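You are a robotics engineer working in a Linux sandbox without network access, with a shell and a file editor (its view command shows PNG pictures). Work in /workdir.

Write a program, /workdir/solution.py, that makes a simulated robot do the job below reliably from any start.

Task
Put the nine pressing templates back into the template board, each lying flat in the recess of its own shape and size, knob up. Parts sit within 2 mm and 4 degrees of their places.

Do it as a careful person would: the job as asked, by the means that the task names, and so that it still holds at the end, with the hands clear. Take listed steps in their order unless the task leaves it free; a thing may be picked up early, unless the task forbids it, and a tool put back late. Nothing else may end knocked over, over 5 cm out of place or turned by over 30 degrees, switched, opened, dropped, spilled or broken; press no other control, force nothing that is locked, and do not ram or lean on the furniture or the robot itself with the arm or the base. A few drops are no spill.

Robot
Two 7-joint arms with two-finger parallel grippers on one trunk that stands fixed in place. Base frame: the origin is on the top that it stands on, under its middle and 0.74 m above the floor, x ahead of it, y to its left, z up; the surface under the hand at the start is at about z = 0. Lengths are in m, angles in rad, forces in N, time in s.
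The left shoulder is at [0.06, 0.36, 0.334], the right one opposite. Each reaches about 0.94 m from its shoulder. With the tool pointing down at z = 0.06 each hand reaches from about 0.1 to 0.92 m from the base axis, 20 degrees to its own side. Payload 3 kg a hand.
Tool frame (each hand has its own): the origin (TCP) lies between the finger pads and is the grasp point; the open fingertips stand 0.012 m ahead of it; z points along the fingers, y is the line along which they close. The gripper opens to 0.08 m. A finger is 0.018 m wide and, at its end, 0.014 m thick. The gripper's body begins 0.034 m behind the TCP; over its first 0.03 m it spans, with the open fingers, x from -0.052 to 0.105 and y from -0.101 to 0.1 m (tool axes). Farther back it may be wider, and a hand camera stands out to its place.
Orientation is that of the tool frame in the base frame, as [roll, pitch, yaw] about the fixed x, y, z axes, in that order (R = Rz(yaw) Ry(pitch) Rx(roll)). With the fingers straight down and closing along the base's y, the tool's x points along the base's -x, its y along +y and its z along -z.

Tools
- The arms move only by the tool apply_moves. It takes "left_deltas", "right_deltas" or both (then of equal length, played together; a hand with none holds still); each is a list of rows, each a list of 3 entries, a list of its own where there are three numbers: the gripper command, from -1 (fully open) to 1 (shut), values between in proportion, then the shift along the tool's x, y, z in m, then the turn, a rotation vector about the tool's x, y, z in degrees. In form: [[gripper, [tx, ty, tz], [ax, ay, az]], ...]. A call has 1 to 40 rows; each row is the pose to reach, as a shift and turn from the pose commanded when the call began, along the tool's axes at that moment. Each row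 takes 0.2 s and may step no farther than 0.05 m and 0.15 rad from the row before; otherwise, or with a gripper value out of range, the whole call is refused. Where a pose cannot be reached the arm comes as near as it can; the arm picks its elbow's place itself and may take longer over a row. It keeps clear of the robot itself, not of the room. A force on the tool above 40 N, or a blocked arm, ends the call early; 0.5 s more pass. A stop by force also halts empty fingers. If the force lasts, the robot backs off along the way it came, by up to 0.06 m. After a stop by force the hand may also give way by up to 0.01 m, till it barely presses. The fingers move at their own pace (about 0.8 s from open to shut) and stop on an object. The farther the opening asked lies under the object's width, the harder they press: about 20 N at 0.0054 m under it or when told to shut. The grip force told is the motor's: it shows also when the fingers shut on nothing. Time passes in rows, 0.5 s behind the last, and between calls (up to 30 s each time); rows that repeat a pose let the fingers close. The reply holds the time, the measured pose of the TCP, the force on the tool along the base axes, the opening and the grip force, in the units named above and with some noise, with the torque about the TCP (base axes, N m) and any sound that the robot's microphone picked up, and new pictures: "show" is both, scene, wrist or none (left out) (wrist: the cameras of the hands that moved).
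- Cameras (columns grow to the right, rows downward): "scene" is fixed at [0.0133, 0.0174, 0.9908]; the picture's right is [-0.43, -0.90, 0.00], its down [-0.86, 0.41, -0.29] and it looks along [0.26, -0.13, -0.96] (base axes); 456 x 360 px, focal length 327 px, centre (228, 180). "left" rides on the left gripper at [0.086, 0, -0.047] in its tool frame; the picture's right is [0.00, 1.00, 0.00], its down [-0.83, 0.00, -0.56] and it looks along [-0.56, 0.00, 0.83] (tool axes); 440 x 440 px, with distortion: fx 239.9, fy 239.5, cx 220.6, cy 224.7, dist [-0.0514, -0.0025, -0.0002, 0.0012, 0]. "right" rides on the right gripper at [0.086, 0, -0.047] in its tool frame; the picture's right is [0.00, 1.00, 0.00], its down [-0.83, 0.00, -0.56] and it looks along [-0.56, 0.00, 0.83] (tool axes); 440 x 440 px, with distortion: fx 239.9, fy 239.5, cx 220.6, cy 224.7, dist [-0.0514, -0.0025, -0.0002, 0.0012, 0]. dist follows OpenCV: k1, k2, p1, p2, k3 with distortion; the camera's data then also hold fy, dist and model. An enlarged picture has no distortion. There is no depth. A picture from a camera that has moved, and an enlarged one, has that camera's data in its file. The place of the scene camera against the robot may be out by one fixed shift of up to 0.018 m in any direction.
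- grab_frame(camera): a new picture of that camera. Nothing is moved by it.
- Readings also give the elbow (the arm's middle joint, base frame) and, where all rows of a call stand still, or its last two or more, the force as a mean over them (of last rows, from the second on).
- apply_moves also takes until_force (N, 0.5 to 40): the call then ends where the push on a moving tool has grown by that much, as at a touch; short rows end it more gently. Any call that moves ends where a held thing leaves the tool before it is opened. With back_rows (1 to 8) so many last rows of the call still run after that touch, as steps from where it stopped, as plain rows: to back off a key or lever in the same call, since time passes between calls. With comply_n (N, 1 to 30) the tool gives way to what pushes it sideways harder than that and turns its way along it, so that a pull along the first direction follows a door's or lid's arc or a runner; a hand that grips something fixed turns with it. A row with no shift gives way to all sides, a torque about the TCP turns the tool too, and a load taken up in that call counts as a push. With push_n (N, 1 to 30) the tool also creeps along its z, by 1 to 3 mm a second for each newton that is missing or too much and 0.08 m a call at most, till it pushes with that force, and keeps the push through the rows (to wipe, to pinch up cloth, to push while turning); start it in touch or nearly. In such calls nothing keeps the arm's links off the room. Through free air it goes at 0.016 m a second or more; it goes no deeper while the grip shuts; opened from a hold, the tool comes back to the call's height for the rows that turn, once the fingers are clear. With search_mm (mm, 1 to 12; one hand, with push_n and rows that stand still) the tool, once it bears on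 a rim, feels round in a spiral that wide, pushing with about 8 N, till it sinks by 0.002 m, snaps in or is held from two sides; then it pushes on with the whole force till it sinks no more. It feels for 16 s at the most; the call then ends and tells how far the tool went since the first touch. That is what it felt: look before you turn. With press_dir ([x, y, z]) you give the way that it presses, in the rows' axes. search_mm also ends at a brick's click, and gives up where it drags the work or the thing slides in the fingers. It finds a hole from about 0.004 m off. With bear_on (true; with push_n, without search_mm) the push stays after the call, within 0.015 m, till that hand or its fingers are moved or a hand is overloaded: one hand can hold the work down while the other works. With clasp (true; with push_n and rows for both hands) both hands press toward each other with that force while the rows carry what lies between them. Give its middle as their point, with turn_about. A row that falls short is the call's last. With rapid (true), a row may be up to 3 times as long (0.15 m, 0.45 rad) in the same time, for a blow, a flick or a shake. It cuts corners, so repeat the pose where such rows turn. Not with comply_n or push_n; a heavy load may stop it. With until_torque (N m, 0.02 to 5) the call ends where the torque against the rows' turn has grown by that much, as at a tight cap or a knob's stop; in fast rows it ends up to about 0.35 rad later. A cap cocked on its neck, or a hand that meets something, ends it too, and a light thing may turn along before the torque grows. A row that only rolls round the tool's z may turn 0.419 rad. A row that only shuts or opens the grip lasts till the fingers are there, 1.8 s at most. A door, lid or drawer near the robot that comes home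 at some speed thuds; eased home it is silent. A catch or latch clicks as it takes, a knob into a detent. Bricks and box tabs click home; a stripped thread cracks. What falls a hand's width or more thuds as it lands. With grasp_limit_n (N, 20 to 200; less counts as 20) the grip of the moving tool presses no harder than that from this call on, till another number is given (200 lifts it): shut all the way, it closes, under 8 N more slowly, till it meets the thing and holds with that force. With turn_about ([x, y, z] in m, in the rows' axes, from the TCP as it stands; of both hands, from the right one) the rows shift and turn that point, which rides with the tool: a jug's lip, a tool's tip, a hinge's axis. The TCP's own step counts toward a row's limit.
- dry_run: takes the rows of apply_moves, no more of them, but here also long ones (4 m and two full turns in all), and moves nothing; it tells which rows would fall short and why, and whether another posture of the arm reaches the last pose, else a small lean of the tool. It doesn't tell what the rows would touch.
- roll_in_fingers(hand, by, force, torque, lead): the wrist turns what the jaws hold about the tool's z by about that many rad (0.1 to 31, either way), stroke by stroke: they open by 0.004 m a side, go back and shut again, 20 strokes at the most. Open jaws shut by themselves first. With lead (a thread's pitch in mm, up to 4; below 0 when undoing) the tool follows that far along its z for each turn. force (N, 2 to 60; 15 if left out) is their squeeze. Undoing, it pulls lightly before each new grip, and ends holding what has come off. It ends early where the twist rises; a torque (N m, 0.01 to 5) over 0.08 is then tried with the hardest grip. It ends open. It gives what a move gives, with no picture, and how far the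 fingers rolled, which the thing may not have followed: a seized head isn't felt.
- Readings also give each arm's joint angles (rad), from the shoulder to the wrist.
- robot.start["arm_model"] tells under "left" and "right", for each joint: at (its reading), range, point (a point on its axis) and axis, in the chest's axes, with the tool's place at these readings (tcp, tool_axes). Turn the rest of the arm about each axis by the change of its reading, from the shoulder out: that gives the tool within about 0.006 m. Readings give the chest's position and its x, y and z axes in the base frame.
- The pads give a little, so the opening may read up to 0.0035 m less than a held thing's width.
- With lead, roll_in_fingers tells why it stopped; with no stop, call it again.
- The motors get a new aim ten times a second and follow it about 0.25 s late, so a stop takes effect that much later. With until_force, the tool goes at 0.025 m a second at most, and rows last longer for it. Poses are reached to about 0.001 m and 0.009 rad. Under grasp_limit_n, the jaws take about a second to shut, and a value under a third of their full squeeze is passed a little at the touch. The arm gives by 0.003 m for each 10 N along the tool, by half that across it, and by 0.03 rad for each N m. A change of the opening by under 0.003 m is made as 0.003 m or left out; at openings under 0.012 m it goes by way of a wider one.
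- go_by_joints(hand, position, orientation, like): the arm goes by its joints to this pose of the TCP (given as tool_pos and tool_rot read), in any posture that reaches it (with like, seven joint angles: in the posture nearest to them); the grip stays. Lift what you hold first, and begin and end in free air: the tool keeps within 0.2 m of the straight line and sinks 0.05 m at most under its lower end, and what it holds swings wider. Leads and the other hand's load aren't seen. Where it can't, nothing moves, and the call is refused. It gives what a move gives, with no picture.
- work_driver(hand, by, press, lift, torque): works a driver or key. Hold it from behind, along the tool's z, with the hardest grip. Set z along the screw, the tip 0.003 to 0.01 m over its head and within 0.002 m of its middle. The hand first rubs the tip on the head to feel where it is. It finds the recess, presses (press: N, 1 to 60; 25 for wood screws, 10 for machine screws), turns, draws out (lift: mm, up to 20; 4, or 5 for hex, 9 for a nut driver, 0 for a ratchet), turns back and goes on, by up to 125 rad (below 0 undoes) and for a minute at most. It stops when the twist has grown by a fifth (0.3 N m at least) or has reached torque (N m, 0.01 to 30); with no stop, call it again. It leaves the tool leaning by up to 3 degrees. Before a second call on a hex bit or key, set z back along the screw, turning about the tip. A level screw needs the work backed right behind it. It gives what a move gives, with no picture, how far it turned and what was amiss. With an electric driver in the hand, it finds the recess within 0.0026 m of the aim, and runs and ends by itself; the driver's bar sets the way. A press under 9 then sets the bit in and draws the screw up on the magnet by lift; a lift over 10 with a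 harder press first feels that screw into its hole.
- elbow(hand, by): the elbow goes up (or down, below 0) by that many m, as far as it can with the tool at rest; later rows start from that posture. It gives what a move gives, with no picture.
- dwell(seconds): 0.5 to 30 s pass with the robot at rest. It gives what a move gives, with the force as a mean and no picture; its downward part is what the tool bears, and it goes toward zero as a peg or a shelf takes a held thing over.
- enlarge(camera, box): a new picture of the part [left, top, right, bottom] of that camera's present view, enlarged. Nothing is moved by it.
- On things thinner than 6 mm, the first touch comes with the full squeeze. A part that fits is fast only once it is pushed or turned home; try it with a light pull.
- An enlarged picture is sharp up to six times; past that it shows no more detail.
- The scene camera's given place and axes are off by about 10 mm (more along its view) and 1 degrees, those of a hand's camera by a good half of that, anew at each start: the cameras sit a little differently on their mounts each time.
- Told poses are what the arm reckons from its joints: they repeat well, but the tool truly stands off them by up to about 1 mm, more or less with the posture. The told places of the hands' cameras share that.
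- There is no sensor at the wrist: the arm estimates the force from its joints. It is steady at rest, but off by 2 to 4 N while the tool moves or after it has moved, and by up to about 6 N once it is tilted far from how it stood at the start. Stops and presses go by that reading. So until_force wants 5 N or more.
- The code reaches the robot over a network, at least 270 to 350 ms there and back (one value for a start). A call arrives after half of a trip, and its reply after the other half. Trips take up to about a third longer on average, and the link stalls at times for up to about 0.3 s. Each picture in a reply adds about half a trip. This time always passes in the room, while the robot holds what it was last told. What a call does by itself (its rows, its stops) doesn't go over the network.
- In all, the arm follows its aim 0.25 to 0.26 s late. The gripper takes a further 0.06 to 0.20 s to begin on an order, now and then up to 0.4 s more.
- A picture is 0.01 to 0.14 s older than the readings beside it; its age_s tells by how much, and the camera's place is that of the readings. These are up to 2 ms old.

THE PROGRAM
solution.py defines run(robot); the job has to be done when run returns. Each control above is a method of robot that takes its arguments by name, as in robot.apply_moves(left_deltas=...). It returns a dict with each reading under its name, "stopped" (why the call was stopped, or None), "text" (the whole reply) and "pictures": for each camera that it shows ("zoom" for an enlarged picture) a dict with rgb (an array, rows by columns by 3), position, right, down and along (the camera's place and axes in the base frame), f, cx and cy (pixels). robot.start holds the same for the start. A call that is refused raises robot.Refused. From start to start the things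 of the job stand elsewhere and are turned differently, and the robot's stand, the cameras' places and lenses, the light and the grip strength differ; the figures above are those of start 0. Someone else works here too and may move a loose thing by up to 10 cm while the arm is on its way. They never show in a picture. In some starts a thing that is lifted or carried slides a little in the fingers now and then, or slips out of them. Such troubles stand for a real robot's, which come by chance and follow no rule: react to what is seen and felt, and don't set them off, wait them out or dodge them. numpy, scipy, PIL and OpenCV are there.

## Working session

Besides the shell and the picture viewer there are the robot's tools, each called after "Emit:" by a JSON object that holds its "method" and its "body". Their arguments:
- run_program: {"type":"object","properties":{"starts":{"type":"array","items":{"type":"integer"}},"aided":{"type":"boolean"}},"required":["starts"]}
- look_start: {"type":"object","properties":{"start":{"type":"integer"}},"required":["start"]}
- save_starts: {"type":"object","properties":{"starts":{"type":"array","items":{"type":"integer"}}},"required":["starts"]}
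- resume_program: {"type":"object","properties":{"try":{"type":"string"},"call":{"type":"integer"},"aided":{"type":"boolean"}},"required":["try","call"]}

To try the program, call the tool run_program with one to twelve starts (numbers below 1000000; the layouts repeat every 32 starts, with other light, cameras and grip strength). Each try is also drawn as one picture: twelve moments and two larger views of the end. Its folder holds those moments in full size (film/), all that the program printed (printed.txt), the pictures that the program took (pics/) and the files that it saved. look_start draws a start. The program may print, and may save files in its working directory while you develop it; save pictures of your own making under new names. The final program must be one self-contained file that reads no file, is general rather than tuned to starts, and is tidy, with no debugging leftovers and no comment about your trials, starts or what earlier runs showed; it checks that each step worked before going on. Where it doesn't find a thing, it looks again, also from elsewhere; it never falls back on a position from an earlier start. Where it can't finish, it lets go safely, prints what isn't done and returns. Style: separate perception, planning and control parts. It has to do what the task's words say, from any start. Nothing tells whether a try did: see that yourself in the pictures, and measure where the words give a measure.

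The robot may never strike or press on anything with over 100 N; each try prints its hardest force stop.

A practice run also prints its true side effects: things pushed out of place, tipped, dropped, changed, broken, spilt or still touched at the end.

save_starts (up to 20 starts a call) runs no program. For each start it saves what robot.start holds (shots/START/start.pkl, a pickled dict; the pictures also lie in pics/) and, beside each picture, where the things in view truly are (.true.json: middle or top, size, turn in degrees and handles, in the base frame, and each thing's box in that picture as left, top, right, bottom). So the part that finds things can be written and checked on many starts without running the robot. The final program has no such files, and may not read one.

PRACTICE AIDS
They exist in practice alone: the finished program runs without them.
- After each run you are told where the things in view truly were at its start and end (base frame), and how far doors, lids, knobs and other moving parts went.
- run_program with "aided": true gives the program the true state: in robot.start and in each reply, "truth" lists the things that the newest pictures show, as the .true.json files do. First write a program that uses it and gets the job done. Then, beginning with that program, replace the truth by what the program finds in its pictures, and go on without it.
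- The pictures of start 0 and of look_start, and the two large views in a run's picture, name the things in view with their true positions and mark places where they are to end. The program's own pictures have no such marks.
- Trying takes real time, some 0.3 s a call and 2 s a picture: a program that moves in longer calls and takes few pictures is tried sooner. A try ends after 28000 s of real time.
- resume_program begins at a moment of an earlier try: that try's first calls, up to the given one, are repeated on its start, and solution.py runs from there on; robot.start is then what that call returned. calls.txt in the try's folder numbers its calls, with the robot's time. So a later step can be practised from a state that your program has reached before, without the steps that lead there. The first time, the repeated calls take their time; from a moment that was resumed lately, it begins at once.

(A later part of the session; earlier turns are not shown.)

Emit:
{"method": "run_program", "body": {"starts": [17,25,5], "aided": true}}

```text
start 17: the program ran to its end; ended at 1373 s after 702 calls; force stops 0; side effects: none; picture: runs/021_start17/film.png
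truly, at the start (base frame, m): template board middle [0.393, -0.136, 0.01], turned -89.0 degrees; cuff template middle [0.374, -0.327, 0.012], turned -22.0 degrees; placket template middle [0.114, -0.104, 0.012], turned -82.0 degrees; flap template middle [0.144, 0.054, 0.012], turned 176.0 degrees; red collar template middle [0.165, -0.236, 0.012], turned -177.0 degrees; round pocket template middle [0.464, 0.09, 0.012], turned -142.0 degrees; green collar template middle [0.318, 0.086, 0.012], turned -64.0 degrees; small pocket template middle [0.207, -0.358, 0.012], turned -128.0 degrees; medium pocket template middle [0.218, -0.142, 0.012], turned 134.0 degrees; large pocket template middle [0.49, -0.336, 0.012], turned -164.0 degrees; brass punch middle [0.498, -0.5, 0.038], turned -90.0 degrees; black punch middle [0.498, -0.55, 0.038], turned -90.0 degrees; black die middle [0.446, -0.5, 0.024], turned -90.0 degrees; brass die middle [0.446, -0.55, 0.024], turned -90.0 degrees; template leaflet middle [0.641, -0.115, 0.133], turned -90.0 degrees; punch block middle [0.472, -0.525, 0.012], turned -90.0 degrees
truly, at the end (base frame, m): template board middle [0.393, -0.136, 0.01], turned -89.0 degrees; cuff template middle [0.317, -0.05, 0.026], turned -89.0 degrees; placket template middle [0.318, -0.138, 0.026], turned -89.0 degrees; flap template middle [0.32, -0.226, 0.026], turned -88.0 degrees; red collar template middle [0.39, -0.049, 0.026], turned -89.0 degrees; round pocket template middle [0.393, -0.135, 0.026], turned -89.0 degrees; green collar template middle [0.394, -0.222, 0.026], turned -89.0 degrees; small pocket template middle [0.464, -0.046, 0.026], turned -89.0 degrees; medium pocket template middle [0.467, -0.135, 0.026], turned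 -89.0 degrees; large pocket template middle [0.47, -0.222, 0.026], turned -89.0 degrees; black punch middle [0.498, -0.55, 0.038], turned -90.0 degrees; brass punch middle [0.498, -0.5, 0.038], turned -90.0 degrees; brass die middle [0.446, -0.55, 0.024], turned -90.0 degrees; black die middle [0.446, -0.5, 0.024], turned -90.0 degrees; punch block middle [0.472, -0.525, 0.012], turned -90.0 degrees; slug pan middle [0.345, -0.614, 0.007], turned -96.0 degrees
green collar: in its recess
round pocket: it doesn't lie where it was seen before
round pocket: in its recess
cuff: test drop
cuff: no route was found
cuff: in its recess
large pocket: in its recess
flap: test drop
flap: it doesn't lie where it was seen before
flap: in its recess
medium pocket: in its recess
placket: test drop
placket: it isn't seen where it was
placket: no route was found
placket: no route was found
placket: it doesn't lie where it was seen before
placket: it isn't seen where it was
placket: it doesn't lie where it was seen before
red collar: in its recess
small pocket: in its recess
placket: it doesn't lie where it was seen before
placket: in its recess
All templates are in their recesses.

start 25: the program ran to its end; ended at 898 s after 482 calls; force stops 0; side effects: none; picture: runs/021_start25/film.png
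truly, at the start (base frame, m): template board middle [0.396, -0.086, 0.01], turned -93.0 degrees; cuff template middle [0.548, -0.376, 0.012], turned 28.0 degrees; placket template middle [0.097, -0.238, 0.012], turned 155.0 degrees; flap template middle [0.157, 0.109, 0.012], turned -90.0 degrees; red collar template middle [0.274, -0.306, 0.012], turned 109.0 degrees; round pocket template middle [0.495, 0.116, 0.012], turned 106.0 degrees; green collar template middle [0.351, 0.113, 0.012], turned 75.0 degrees; small pocket template middle [0.396, -0.292, 0.012], turned -71.0 degrees; medium pocket template middle [0.152, -0.131, 0.012], turned -179.0 degrees; large pocket template middle [0.439, -0.392, 0.012], turned 118.0 degrees; template leaflet middle [0.641, -0.115, 0.133], turned -90.0 degrees; brass punch middle [0.498, -0.5, 0.038], turned -90.0 degrees; black die middle [0.446, -0.5, 0.024], turned -90.0 degrees; black punch middle [0.498, -0.55, 0.038], turned -90.0 degrees; brass die middle [0.446, -0.55, 0.024], turned -90.0 degrees; punch block middle [0.472, -0.525, 0.012], turned -90.0 degrees
truly, at the end (base frame, m): template board middle [0.396, -0.086, 0.01], turned -93.0 degrees; cuff template middle [0.326, 0.005, 0.026], turned -93.0 degrees; placket template middle [0.322, -0.084, 0.026], turned -93.0 degrees; flap template middle [0.316, -0.17, 0.026], turned -93.0 degrees; red collar template middle [0.399, 0.0, 0.026], turned -93.0 degrees; round pocket template middle [0.397, -0.087, 0.026], turned -93.0 degrees; green collar template middle [0.39, -0.173, 0.026], turned -94.0 degrees; small pocket template middle [0.474, -0.003, 0.026], turned -94.0 degrees; medium pocket template middle [0.47, -0.091, 0.026], turned -93.0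 degrees; large pocket template middle [0.466, -0.178, 0.026], turned -93.0 degrees; black punch middle [0.498, -0.55, 0.038], turned -90.0 degrees; brass punch middle [0.498, -0.5, 0.038], turned -90.0 degrees; brass die middle [0.446, -0.55, 0.024], turned -90.0 degrees; black die middle [0.446, -0.5, 0.024], turned -90.0 degrees; punch block middle [0.472, -0.525, 0.012], turned -90.0 degrees; slug pan middle [0.345, -0.614, 0.007], turned -96.0 degrees
small pocket: in its recess
green collar: in its recess
large pocket: in its recess
flap: test drop
flap: no route was found
flap: no route was found
flap: in its recess
round pocket: in its recess
cuff: test drop
cuff: in its recess
medium pocket: in its recess
red collar: in its recess
placket: test drop
placket: in its recess
All templates are in their recesses.

start 5: the program ran to its end; ended at 849 s after 460 calls; force stops 0; side effects: none; picture: runs/021_start5/film.png
truly, at the start (base frame, m): template board middle [0.35, -0.098, 0.01], turned -87.0 degrees; cuff template middle [0.365, -0.297, 0.012], turned -20.0 degrees; placket template middle [0.149, -0.22, 0.012], turned 88.0 degrees; flap template middle [0.16, -0.017, 0.012], turned -172.0 degrees; red collar template middle [0.074, -0.099, 0.012], turned -41.0 degrees; round pocket template middle [0.514, 0.137, 0.012], turned 179.0 degrees; green collar template middle [0.15, 0.06, 0.012], turned -160.0 degrees; small pocket template middle [0.44, -0.377, 0.012], turned -146.0 degrees; medium pocket template middle [0.175, 0.156, 0.012], turned 28.0 degrees; large pocket template middle [0.204, -0.352, 0.012], turned -11.0 degrees; brass punch middle [0.448, -0.5, 0.038], turned -90.0 degrees; black punch middle [0.448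, -0.55, 0.038], turned -90.0 degrees; black die middle [0.396, -0.5, 0.024], turned -90.0 degrees; punch block middle [0.422, -0.525, 0.012], turned -90.0 degrees; brass die middle [0.396, -0.55, 0.024], turned -90.0 degrees; template leaflet middle [0.594, -0.129, 0.133], turned -90.0 degrees
truly, at the end (base frame, m): template board middle [0.35, -0.098, 0.01], turned -87.0 degrees; cuff template middle [0.271, -0.014, 0.026], turned -86.0 degrees; placket template middle [0.276, -0.103, 0.026], turned -86.0 degrees; flap template middle [0.279, -0.19, 0.026], turned -87.0 degrees; red collar template middle [0.344, -0.012, 0.026], turned -87.0 degrees; round pocket template middle [0.35, -0.098, 0.026], turned -87.0 degrees; green collar template middle [0.354, -0.185, 0.026], turned -87.0 degrees; small pocket template middle [0.418, -0.006, 0.026], turned -87.0 degrees; medium pocket template middle [0.424, -0.095, 0.026], turned -87.0 degrees; large pocket template middle [0.428, -0.182, 0.026], turned -87.0 degrees; black punch middle [0.448, -0.55, 0.038], turned -90.0 degrees; brass punch middle [0.448, -0.5, 0.038], turned -90.0 degrees; brass die middle [0.396, -0.55, 0.024], turned -90.0 degrees; black die middle [0.396, -0.5, 0.024], turned -90.0 degrees; cone stand leaflet middle [0.586, 0.46, 0.133], turned -90.0 degrees; punch block middle [0.422, -0.525, 0.012], turned -90.0 degrees
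medium pocket: in its recess
green collar: in its recess
cuff: test drop
cuff: in its recess
small pocket: in its recess
flap: test drop
flap: it doesn't lie where it was seen before
flap: in its recess
red collar: no route was found
red collar: in its recess
placket: go_by_joints was refused: it found no way there; nothing moved
placket: in its recess
large pocket: in its recess
round pocket: the fingers are empty
round pocket: it has left the fingers
round pocket: in its recess
All templates are in their recesses.
```

```bash
cd /workdir; awk '/TEST DROP placket/,/red collar: in its/' runs/021_start17/notes.txt | grep -vE "search |fit_fallen|clues|stopped apply" | cut -c1-215 | head -64
```

```text
[707s c364 p72] TEST DROP placket [234.1  41.3  85.2] y-32.2 t91.1
[712s c367 p72] ## placket: test drop
[742s c383 p77] examine placket at [ 0.23 -0.01  0.02] -> [223.4 -16.2  13.3] y-100.7 t105.5 TRUE [234. -19.  10.] y-100.0 t104 (29.4s)
[742s c383 p77] plan_rescue placket 3.4 right tool [233.9   8.5  26.2] y-96.9 t159.0 grasp [-26.18 -14.09   2.  ] w4 o38 -> [172.5  73.1  22.5] y129.1 t49.8 (1.8s)
[742s c383 p77] plan placket 3.4 right flip 0 lean 1.57 spot [172.5  73.1  22.5] y129.1 t49.8 (1.8s)
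[776s c396 p77] lower height -1.8 off [ 0.7  1.2 -1.1] [-0.2 -0.  -0.3] F[-0.4, 0.9, 2.8] q[ 1.2   0.56 -0.07  2.13  0.47  1.11  1.82] (7.2s)
[780s c398 p77] plan placket 0.8 right flip 0 lean 0.00 spot None (1.0s)
[790s c402 p78] refit_template placket None (0.1s)
[792s c404 p79] ## placket: it isn't seen where it was
[820s c419 p84] examine placket at [0.16 0.07 0.02] -> [158.9  68.8  13.3] y122.1 t104.7 TRUE [148.  64.  10.] y122.0 t104 (16.9s)
[820s c419 p84] plan_rescue placket 5.4 right tool [142.4  85.5  24.9] y-66.0 t148.1 grasp [ 22.99 -12.31   2.  ] w4 o38 -> [212.5 -16.9  21.5] y100.1 t49.8 (1.4s)
[820s c419 p84] plan placket 5.4 right flip 0 lean 1.57 spot [212.5 -16.9  21.5] y100.1 t49.8 (1.4s)
[820s c419 p84] plan_route right refused 0 stops None from [0.92 0.93 0.29 1.38 0.15 1.86 0.6 ] to [ 0.88  0.51  0.74  2.21 -0.88  1.14  0.18] (3.2s)
[820s c419 p84] ## placket: no route was found
[851s c434 p89] examine placket at [0.16 0.07 0.02] -> [158.7  68.9  13. ] y122.0 t103.9 TRUE [148.  64.  10.] y122.0 t104 (17.2s)
[851s c434 p89] plan_rescue placket 5.6 right tool [142.6  86.4  22.8] y-59.5 t164.7 grasp [ 23.44 -10.32   2.  ] w4 o38 -> [212.5 -16.9  25.5] y110.3 t49.8 (1.9s)
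[851s c434 p89] plan placket 5.6 right flip 0 lean 1.72 spot [212.5 -16.9  25.5] y110.3 t49.8 (1.9s)
[860s c437 p89] REFUSED go_by_joints it found no way there; nothing moved
[860s c437 p89] plan_route right refused 1 stops 2 from [ 1.15 -0.07 -0.04  2.38  0.02  0.86 -0.41] to [ 1.91  0.31 -0.43  2.42 -0.17  0.6  -0.47] (0.1s)
[863s c439 p89] REFUSED go_by_joints it found no way there; nothing moved
[863s c439 p89] plan_route right refused 2 stops 2 from [ 1.49 -0.09 -0.19  2.31 -0.11  1.02 -0.43] to [ 1.91  0.31 -0.43  2.42 -0.17  0.6  -0.47] (0.1s)
[864s c440 p89] posture off [ 1.75  0.08 -0.33  2.37 -0.18  0.85 -0.45] [-0.22 -0.    0.22 -0.   -0.03  0.    0.02]
[864s c441 p89] REFUSED go_by_joints it found no way there; nothing moved
[864s c441 p89] plan_route right refused 3 stops 2 from [ 1.53  0.07 -0.1   2.36 -0.21  0.86 -0.43] to [ 1.91  0.31 -0.43  2.42 -0.17  0.6  -0.47] (0.1s)
[867s c443 p89] REFUSED go_by_joints it found no way there; nothing moved
[867s c443 p89] plan_route right refused 4 stops 2 from [ 1.74  0.05 -0.37  2.54 -0.21  0.84 -0.5 ] to [ 1.91  0.31 -0.43  2.42 -0.17  0.6  -0.47] (0.1s)
[869s c445 p89] REFUSED go_by_joints it found no way there; nothing moved
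[869s c445 p89] plan_route right refused 5 stops 2 from [ 2.02 -0.05 -0.5   2.46 -0.18  0.91 -0.45] to [ 1.91  0.31 -0.43  2.42 -0.17  0.6  -0.47] (0.2s)
[871s c447 p89] REFUSED go_by_joints it found no way there; nothing moved
[871s c447 p89] plan_route right refused 6 stops 2 from [ 1.99  0.11 -0.68  2.5  -0.31  0.88 -0.39] to [ 1.91  0.31 -0.43  2.42 -0.17  0.6  -0.47] (0.1s)
[873s c448 p89] posture off [ 2.25 -0.05 -0.81  2.4  -0.34  1.   -0.4 ] [-0.22  0.01  0.22  0.    0.01 -0.01 -0.  ]
[873s c449 p89] REFUSED go_by_joints it found no way there; nothing moved
[873s c449 p89] ## placket: no route was found
[898s c464 p94] examine placket at [0.16 0.07 0.02] -> [158.7  69.   12.8] y122.0 t103.7 TRUE [148.  64.  10.] y122.0 t104 (18.3s)
[898s c464 p94] plan_rescue placket 6.1 right tool [142.6  86.4  22.6] y-59.5 t164.8 grasp [ 23.44 -10.32   2.  ] w4 o38 -> [212.5 -16.9  25.5] y110.3 t49.8 (1.6s)
[898s c464 p94] plan placket 6.1 right flip 0 lean 1.72 spot [212.5 -16.9  25.5] y110.3 t49.8 (1.6s)
[931s c477 p94] lower height -1.8 off [-0.8  1.4 -1. ] [-0.  -0.2 -0.1] F[-1.0, 1.8, 1.7] q[ 0.59  0.53  0.44  2.29  0.13  0.99 -1.16] (6.0s)
[936s c479 p94] plan placket 0.7 right flip 0 lean 0.00 spot None (0.9s)
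[940s c482 p95] refit_template placket None (0.1s)
[943s c484 p96] refit_template placket sup 0.68 n68 [201.2 -25.1  13.8] y130.6 t12.1 TRUE [192. -31.  10.] y125.0 t104 (0.0s)
[943s c484 p96] ## placket: it doesn't lie where it was seen before
[943s c484 p96] plan placket 0.7 right flip 0 lean 0.00 spot None (0.5s)
[948s c487 p97] refit_template placket None (0.1s)
[950s c489 p98] ## placket: it isn't seen where it was
[981s c504 p103] examine placket at [ 0.2  -0.03  0.02] -> [201.9 -25.4  13.3] y124.7 t105.0 TRUE [192. -31.  10.] y125.0 t104 (20.8s)
[981s c504 p103] plan_rescue placket 4.2 left tool [212.2 -50.2  26.2] y128.4 t159.4 grasp [-26.15 -14.15   2.  ] w4 o38 -> [332.5  63.1  22.5] y99.0 t49.8 (1.2s)
[981s c504 p103] plan placket 4.2 left flip 0 lean 1.57 spot [332.5  63.1  22.5] y99.0 t49.8 (1.2s)
[1013s c518 p103] lower height -1.6 off [ 1.   0.9 -1.1] [ 0.1  0.1 -0. ] F[1.6, -0.6, 3.5] q[ 0.25  0.56  0.43  2.23  0.23  0.98 -1.08] (7.0s)
[1018s c520 p103] plan placket 0.6 right flip 0 lean 0.00 spot None (0.9s)
[1030s c526 p104] refit_template placket sup 0.79 n80 [326.8  66.4   8. ] y97.6 t40.4 TRUE [315.  67.  10.] y99.0 t104 (0.3s)
[1032s c528 p105] refit_template placket sup 0.70 n61 [478.6 -34.   24.7] y-91.2 t10.1 TRUE [315.  67.  10.] y99.0 t104 (0.1s)
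[1032s c528 p105] ## placket: it doesn't lie where it was seen before
[1032s c528 p105] plan red collar 3.8 left flip 0 lean 0.20 spot None (1.7s)
[1053s c534 p106] refit_template red collar sup 1.00 n106 [ 165.5 -236.4    0.9] y-177.2 t0.0 TRUE [ 165. -236.   12.] y-177.0 t0 (0.4s)
[1064s c541 p107] fit_grip red collar sup 0.99 n77 change [-0.3 -0.5  0.2] [ 0.2 -0.2  0.3] w0.0146 (0.0s)
[1071s c545 p108] fit_grip red collar sup 0.92 n73 change [-0.3 -0.1  0.3] [ 0.2 -0.2  0.2] w0.0146 (0.5s)
[1071s c545 p108] sight_board [ 391.9 -135.7   19.4] y-88.7 t0.0 sup 0.90 n152 (0.1s)
[1081s c551 p108] lower height 0.5 off [-0.   0.4  0.5] [0.2 0.2 0.2] F[0.3, 1.3, 5.2] q[ 0.91  0.49 -0.06  2.35 -0.5   0.14  1.01] (12.5s)
[1087s c555 p109] sight_board [ 392.  -136.    19.3] y-88.7 t0.0 sup 0.84 n112 (0.1s)
[1087s c555 p109] is_seated red collar False sup 0.65 n68 [0.2 0.4 0.4] [ 0.  -0.  -0.1] tilt 0.3 TRUE [390. -49.  26.] y-89.0 t0 (0.2s)
[1087s c555 p109] refit_template red collar sup 0.88 n92 [392.2 -48.1  14.4] y-90.4 t2.4 TRUE [390. -49.  26.] y-89.0 t0 (0.4s)
[1087s c555 p109] plan red collar 0.4 right flip 0 lean 0.00 spot None (1.9s)
[1102s c561 p110] sight_board [ 392.4 -137.    19.7] y-88.5 t0.1 sup 0.85 n121 (0.1s)
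[1102s c561 p110] is_seated red collar True sup 0.90 n95 [0.4 0.2 0. ] [ 0.1 -0.1 -0.1] tilt 1.0 TRUE [390. -49.  26.] y-89.0 t0 (0.2s)
```

```bash
cd /workdir && for s in 17 25 5; do grep -B3 "no route was found" runs/021_start$s/notes.txt | grep -vE "REFUSED|^--|fit_fallen|search" | cut -c1-200 | tail -9; echo; done; grep -B4 -A3 "placket: go_by" runs/021_start5/notes.txt | cut -c1-200
```

```text
[324s c164 p38] plan_route right refused 6 stops 2 from [ 1.24 -0.33  0.07  2.66 -0.21  0.41 -0.74] to [ 1.29  0.31  0.24  2.36 -0.67  0.61 -0.42] (0.1s)
[326s c166 p38] ## cuff: no route was found
[820s c419 p84] plan_rescue placket 5.4 right tool [142.4  85.5  24.9] y-66.0 t148.1 grasp [ 22.99 -12.31   2.  ] w4 o38 -> [212.5 -16.9  21.5] y100.1 t49.8 (1.4s)
[820s c419 p84] plan placket 5.4 right flip 0 lean 1.57 spot [212.5 -16.9  21.5] y100.1 t49.8 (1.4s)
[820s c419 p84] plan_route right refused 0 stops None from [0.92 0.93 0.29 1.38 0.15 1.86 0.6 ] to [ 0.88  0.51  0.74  2.21 -0.88  1.14  0.18] (3.2s)
[820s c419 p84] ## placket: no route was found
[871s c447 p89] plan_route right refused 6 stops 2 from [ 1.99  0.11 -0.68  2.5  -0.31  0.88 -0.39] to [ 1.91  0.31 -0.43  2.42 -0.17  0.6  -0.47] (0.1s)
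[873s c448 p89] posture off [ 2.25 -0.05 -0.81  2.4  -0.34  1.   -0.4 ] [-0.22  0.01  0.22  0.    0.01 -0.01 -0.  ]
[873s c449 p89] ## placket: no route was found

[305s c167 p40] plan_rescue flap 5.1 right tool [117.2 116.9  25. ] y84.6 t153.2 grasp [22.45 -9.6   2.  ] w4 o38 -> [145.6  -6.7  27.1] y142.3 t49.8 (1.3s)
[305s c167 p40] plan flap 5.1 right flip 0 lean 1.57 spot [145.6  -6.7  27.1] y142.3 t49.8 (1.3s)
[305s c167 p40] plan_route right refused 0 stops None from [0.9  0.82 0.29 1.57 0.32 1.66 0.91] to [ 1.41  0.39  0.21  2.22 -0.64  0.89 -2.55] (4.1s)
[305s c167 p40] ## flap: no route was found
[337s c182 p45] plan_rescue flap 5.6 right tool [117.2 116.9  25.1] y84.7 t153.2 grasp [22.43 -9.63  2.  ] w4 o38 -> [145.6  -6.7  27.1] y142.4 t49.8 (1.0s)
[337s c182 p45] plan flap 5.6 right flip 0 lean 1.57 spot [145.6  -6.7  27.1] y142.4 t49.8 (1.0s)
[337s c182 p45] plan_route right refused 0 stops None from [0.9  0.82 0.29 1.56 0.31 1.66 0.91] to [ 0.92  0.51  0.72  2.19 -0.88  1.04 -2.4 ] (3.7s)
[337s c182 p45] ## flap: no route was found

[558s c294 p61] plan_route left refused 6 stops 2 from [ 0.69 -0.03  0.57  2.59  0.03  0.71 -2.29] to [ 0.95  0.28  0.53  2.53 -0.35  0.38 -1.9 ] (0.1s)
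[558s c295 p61] ## red collar: no route was found

[594s c318 p65] plan placket 3.3 left flip 0 lean 0.20 spot None (1.4s)
[604s c322 p66] refit_template placket sup 1.00 n103 [ 149.3 -221.8    0.4] y87.7 t0.0 TRUE [ 149. -220.   12.] y88.0 t0 (0.1s)
[614s c329 p67] fit_grip placket sup 0.98 n52 change [ 0.2 -0.7 -0.3] [-0.1  0.  -0.2] w0.0146 (0.1s)
[619s c332 p67] REFUSED go_by_joints it found no way there; nothing moved
[619s c332 p67] ## placket: go_by_joints was refused: it found no way there; nothing moved
[628s c336 p68] fit_grip placket sup 0.97 n56 change [ 0.7  0.8 -1.7] [ 0.1  0.5 -1.3] w0.0146 (0.0s)
[628s c336 p68] sight_board [349.9 -98.5  19.1] y-87.0 t0.1 sup 0.78 n135 (0.1s)
[634s c340 p68] lower height -0.7 off [ 0.1  0.  -0.7] [-0.1  0.1  0.1] F[-1.0, 0.4, 1.0] q[ 0.73  0.55  0.39  2.2  -0.5   0.66 -3.29] (10.8s)
```

```bash
cd /workdir && ls && wc -l parts/* && cat dev/build.sh && cat parts/10_head.py
```

```text
dev
parts
parts_017
parts_018
parts_020
pics
runs
shots
solution.py
start0
view
   221 parts/10_head.py
   532 parts/20_perception.py
   113 parts/25_fallen.py
   175 parts/30_survey.py
   694 parts/40_planning.py
   162 parts/50_control.py
   640 parts/60_job.py
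  2537 total
#!/bin/sh
cd /workdir; cat parts/*.py > solution.py
[ "$1" = final ] || cat dev/harness.py >> solution.py
python3 -c "import ast;ast.parse(open('solution.py').read())" && wc -l solution.py
"""Put the nine pressing templates into their recesses in the template board.

Parts of this file:
  shapes      what the templates, the board and the hand look like
  perception  pictures -> poses of board and templates, camera mounts, heights
  planning    kinematics, clearances, grasps and routes
  control     the robot's calls
  the job     survey, pick, insert, check

Poses are 4 x 4 matrices in the base frame; lengths are in metres.
"""
import copy
import itertools
import math
from collections import namedtuple
from dataclasses import dataclass, replace
from functools import partial, reduce

import cv2
import numpy as np
from scipy import ndimage
from scipy.optimize import least_squares
from scipy.sparse.csgraph import dijkstra
from scipy.spatial.distance import cdist
from scipy.spatial.transform import Rotation

HANDS = ("right", "left")


# ---------------------------------------------------------------------------
# Shapes
# ---------------------------------------------------------------------------

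def make_pose(rotation=None, position=(0.0, 0.0, 0.0)):
    pose = np.eye(4)
    if rotation is not None:
        pose[:3, :3] = rotation
    pose[:3, 3] = position
    return pose


def rot_z(angle):
    angle = np.asarray(angle, float)
    c, s, o = np.cos(angle), np.sin(angle), np.zeros_like(angle)
    return np.stack([c, -s, o, s, c, o, o, o, o + 1], -1).reshape(angle.shape + (3, 3))


def rot_y(angle):
    angle = np.asarray(angle, float)
    c, s, o = np.cos(angle), np.sin(angle), np.zeros_like(angle)
    return np.stack([c, o, s, o, o + 1, o, -s, o, c], -1).reshape(angle.shape + (3, 3))


def turn_toward(direction, goal, short_by=0.0):
    """The rotation that takes a unit vector the shortest way to another, or nearly so."""
    axis = np.cross(direction, goal)
    angle = math.atan2(np.linalg.norm(axis), np.dot(direction, goal)) - short_by
    return Rotation.from_rotvec(angle * axis / max(np.linalg.norm(axis), 1e-9)).as_matrix()


def flat_pose(x, y, z, yaw):
    return make_pose(rot_z(yaw), (x, y, z))


def from_step(step):
    """Pose of a six-vector: shift, then rotation vector."""
    return make_pose(Rotation.from_rotvec(step[3:]).as_matrix(), step[:3])


def to_step(pose):
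    return np.r_[pose[:3, 3], Rotation.from_matrix(pose[:3, :3]).as_rotvec()]


def inverse(pose):
    return make_pose(pose[:3, :3].T, -pose[:3, :3].T @ pose[:3, 3])


def moved(pose, points):
    return np.asarray(points, float) @ pose[:3, :3].T + pose[:3, 3]


def raised(pose, height):
    return make_pose(None, (0.0, 0.0, height)) @ pose


def yaw_of(pose):
    return math.atan2(pose[1, 0], pose[0, 0])


def levelled(pose, z):
    return flat_pose(*pose[:2, 3], z, yaw_of(pose))


def tilt_of(pose):
    return math.acos(np.clip(pose[2, 2], -1.0, 1.0))


def is_near(pose, other, distance, angle):
    step = to_step(inverse(pose) @ other)
    return np.linalg.norm(step[:3]) < distance and np.linalg.norm(step[3:]) < angle


def wrapped(angle):
    return (angle + np.pi) % (2 * np.pi) - np.pi


def at_height(points, z):
    points = np.asarray(points, float)
    return np.c_[points, np.broadcast_to(z, len(points))]


def circle(radius, count=16):
    angles = np.arange(count) * 2 * np.pi / count
    return radius * np.c_[np.cos(angles), np.sin(angles)]


def box_corners(xs, ys, zs):
    return np.array([(x, y, z) for x in xs for y in ys for z in zs], float)


def border_samples(polygon, spacing):
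    """Points along an anticlockwise polygon, clear of its corners, and their outward normals."""
    points, normals = [], []
    for start, end in zip(polygon, np.roll(polygon, -1, 0)):
        length = np.linalg.norm(end - start)
        along = (end - start) / length
        steps = np.linspace(0.002, length - 0.002, max(2, int(length / spacing)))
        points.append(start + steps[:, None] * along)
        normals.append(np.tile((along[1], -along[0]), (len(steps), 1)))
    return np.concatenate(points), np.concatenate(normals)


PLATE_THICKNESS = 0.004
KNOB_TOP = 0.024
KNOB_RADIUS = 0.008
KNOB_HEAD = (0.0, 0.0, 0.019)
BOARD_HEIGHT = 0.019
BOARD_OUTLINE = np.array([(-0.136, -0.115), (0.136, -0.115), (0.136, 0.115), (-0.136, 0.115)])
RECESS_DEPTH = 0.0045
# A recess wall from rim to felt: (distance outside the plate's outline, depth).
RECESS_WALL = np.array([(0.0015, 0.0), (0.00062, 0.0009), (0.00062, 0.0045)])
WOOD_TINT = np.array([0.115, 0.30])


@dataclass(eq=False)
class Template:
    """A plate with a knob. Its frame lies under the knob, on the plate's underside."""
    name: str
    outline: np.ndarray   # anticlockwise, seen from above
    seat: np.ndarray      # its pose in the board's frame, whose origin is the middle of the top
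    tint: np.ndarray      # colour against a grey ground; zero for the black one

    @property
    def is_black(self):
        return not self.tint.any()

    def plate_corners(self):
        return np.r_[at_height(self.outline, 0.0), at_height(self.outline, PLATE_THICKNESS)]


def define_template(name, column, row, tint, outline_mm):
    seat = flat_pose(0.088 * column, 0.074 * row, -RECESS_DEPTH, 0.0)
    return Template(name, np.array(outline_mm) / 1000, seat, np.array(tint, float))


TEMPLATES = [
    define_template("small pocket", -1, 1, (0.10, 0.70),
                    [(-20, 22), (-20, -12.2), (0, -22), (20, -12.2), (20, 22)]),
    define_template("medium pocket", 0, 1, (-0.17, -0.45),
                    [(-23.5, 25.5), (-23.5, -14.1), (0, -25.5), (23.5, -14.1), (23.5, 25.5)]),
    define_template("large pocket", 1, 1, (0.27, 0.02),
                    [(-27, 29), (-27, -16), (0, -29), (27, -16), (27, 29)]),
    define_template("red collar", -1, 0, (0.52, 0.32),
                    [(-33, 19), (-33, 3), (-12, -13), (35, -21), (22, 19)]),
    define_template("round pocket", 0, 0, (-0.42, -0.27),
                    [(-26, 26), (-26, -11), (-22, -21), (-12, -26), (12, -26), (22, -21),
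                     (26, -11), (26, 26)]),
    define_template("green collar", 1, 0, (-0.29, 0.18),
                    [(-22, 19), (-35, -21), (12, -13), (33, 3), (33, 19)]),
    define_template("cuff", -1, -1, (0.0, 0.0),
                    [(-36, 16), (-36, -8), (-28, -16), (28, -16), (36, -8), (36, 16)]),
    define_template("placket", 0, -1, (0.33, 0.50),
                    [(-36, 12), (-36, -12), (26, -12), (37, 0), (26, 12)]),
    define_template("flap", 1, -1, (0.15, -0.29),
                    [(-32, 16), (-32, -5), (0, -18), (32, -5), (32, 16)]),
]
KNOB_POINTS = np.r_[at_height(circle(KNOB_RADIUS), PLATE_THICKNESS),
                    at_height(circle(KNOB_RADIUS), KNOB_TOP)]


def over_board(board, points, margin=0.0):
    local = moved(inverse(board), points)
    return (np.abs(local[..., :2]) < BOARD_OUTLINE.max(0) + margin).all(-1)


FINGERTIP = 0.012
FINGER_WIDTH = 0.018
PALM = 0.034   # how far behind the TCP the gripper's body begins
FULL_OPENING = 0.08
KNOB_OPENING = 0.038
# The hand camera in the tool frame; its axes are the picture's right, its down and its view.
HAND_CAMERA = make_pose(np.array([[0, 1, 0], [-0.828, 0, -0.5607], [-0.5607, 0, 0.828]]).T,
                        (0.0858, 0.0, -0.0476))


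def finger_spheres(opening):
    """Spheres (x, y, z, radius) in the tool frame that hold the fingers."""
    return np.array([(0.0, side * (opening / 2 + y), z, radius) for side in (-1, 1)
                     for y, z, radius in ((0.015, -0.02, 0.016), (0.007, 0.002, 0.010))])


def gripper_solids(opening):
    """Convex point sets in the tool frame that hold what the hand camera sees of the hand."""
    solids = [box_corners((-0.03, 0.021), (-0.1, 0.1), (-0.038, -0.036))]
    for side in (-1, 1):
        inner = opening / 2
        pad = box_corners((-0.009, 0.009), side * (inner + np.array([0.0, 0.014])),
                          (-0.009, FINGERTIP - 0.001))
        root = box_corners((-0.011, 0.011), side * (inner + np.array([0.006, 0.034])), (-0.036,))
        solids += [pad, np.r_[pad[pad[:, 2] < 0], root]]
    return solids
```

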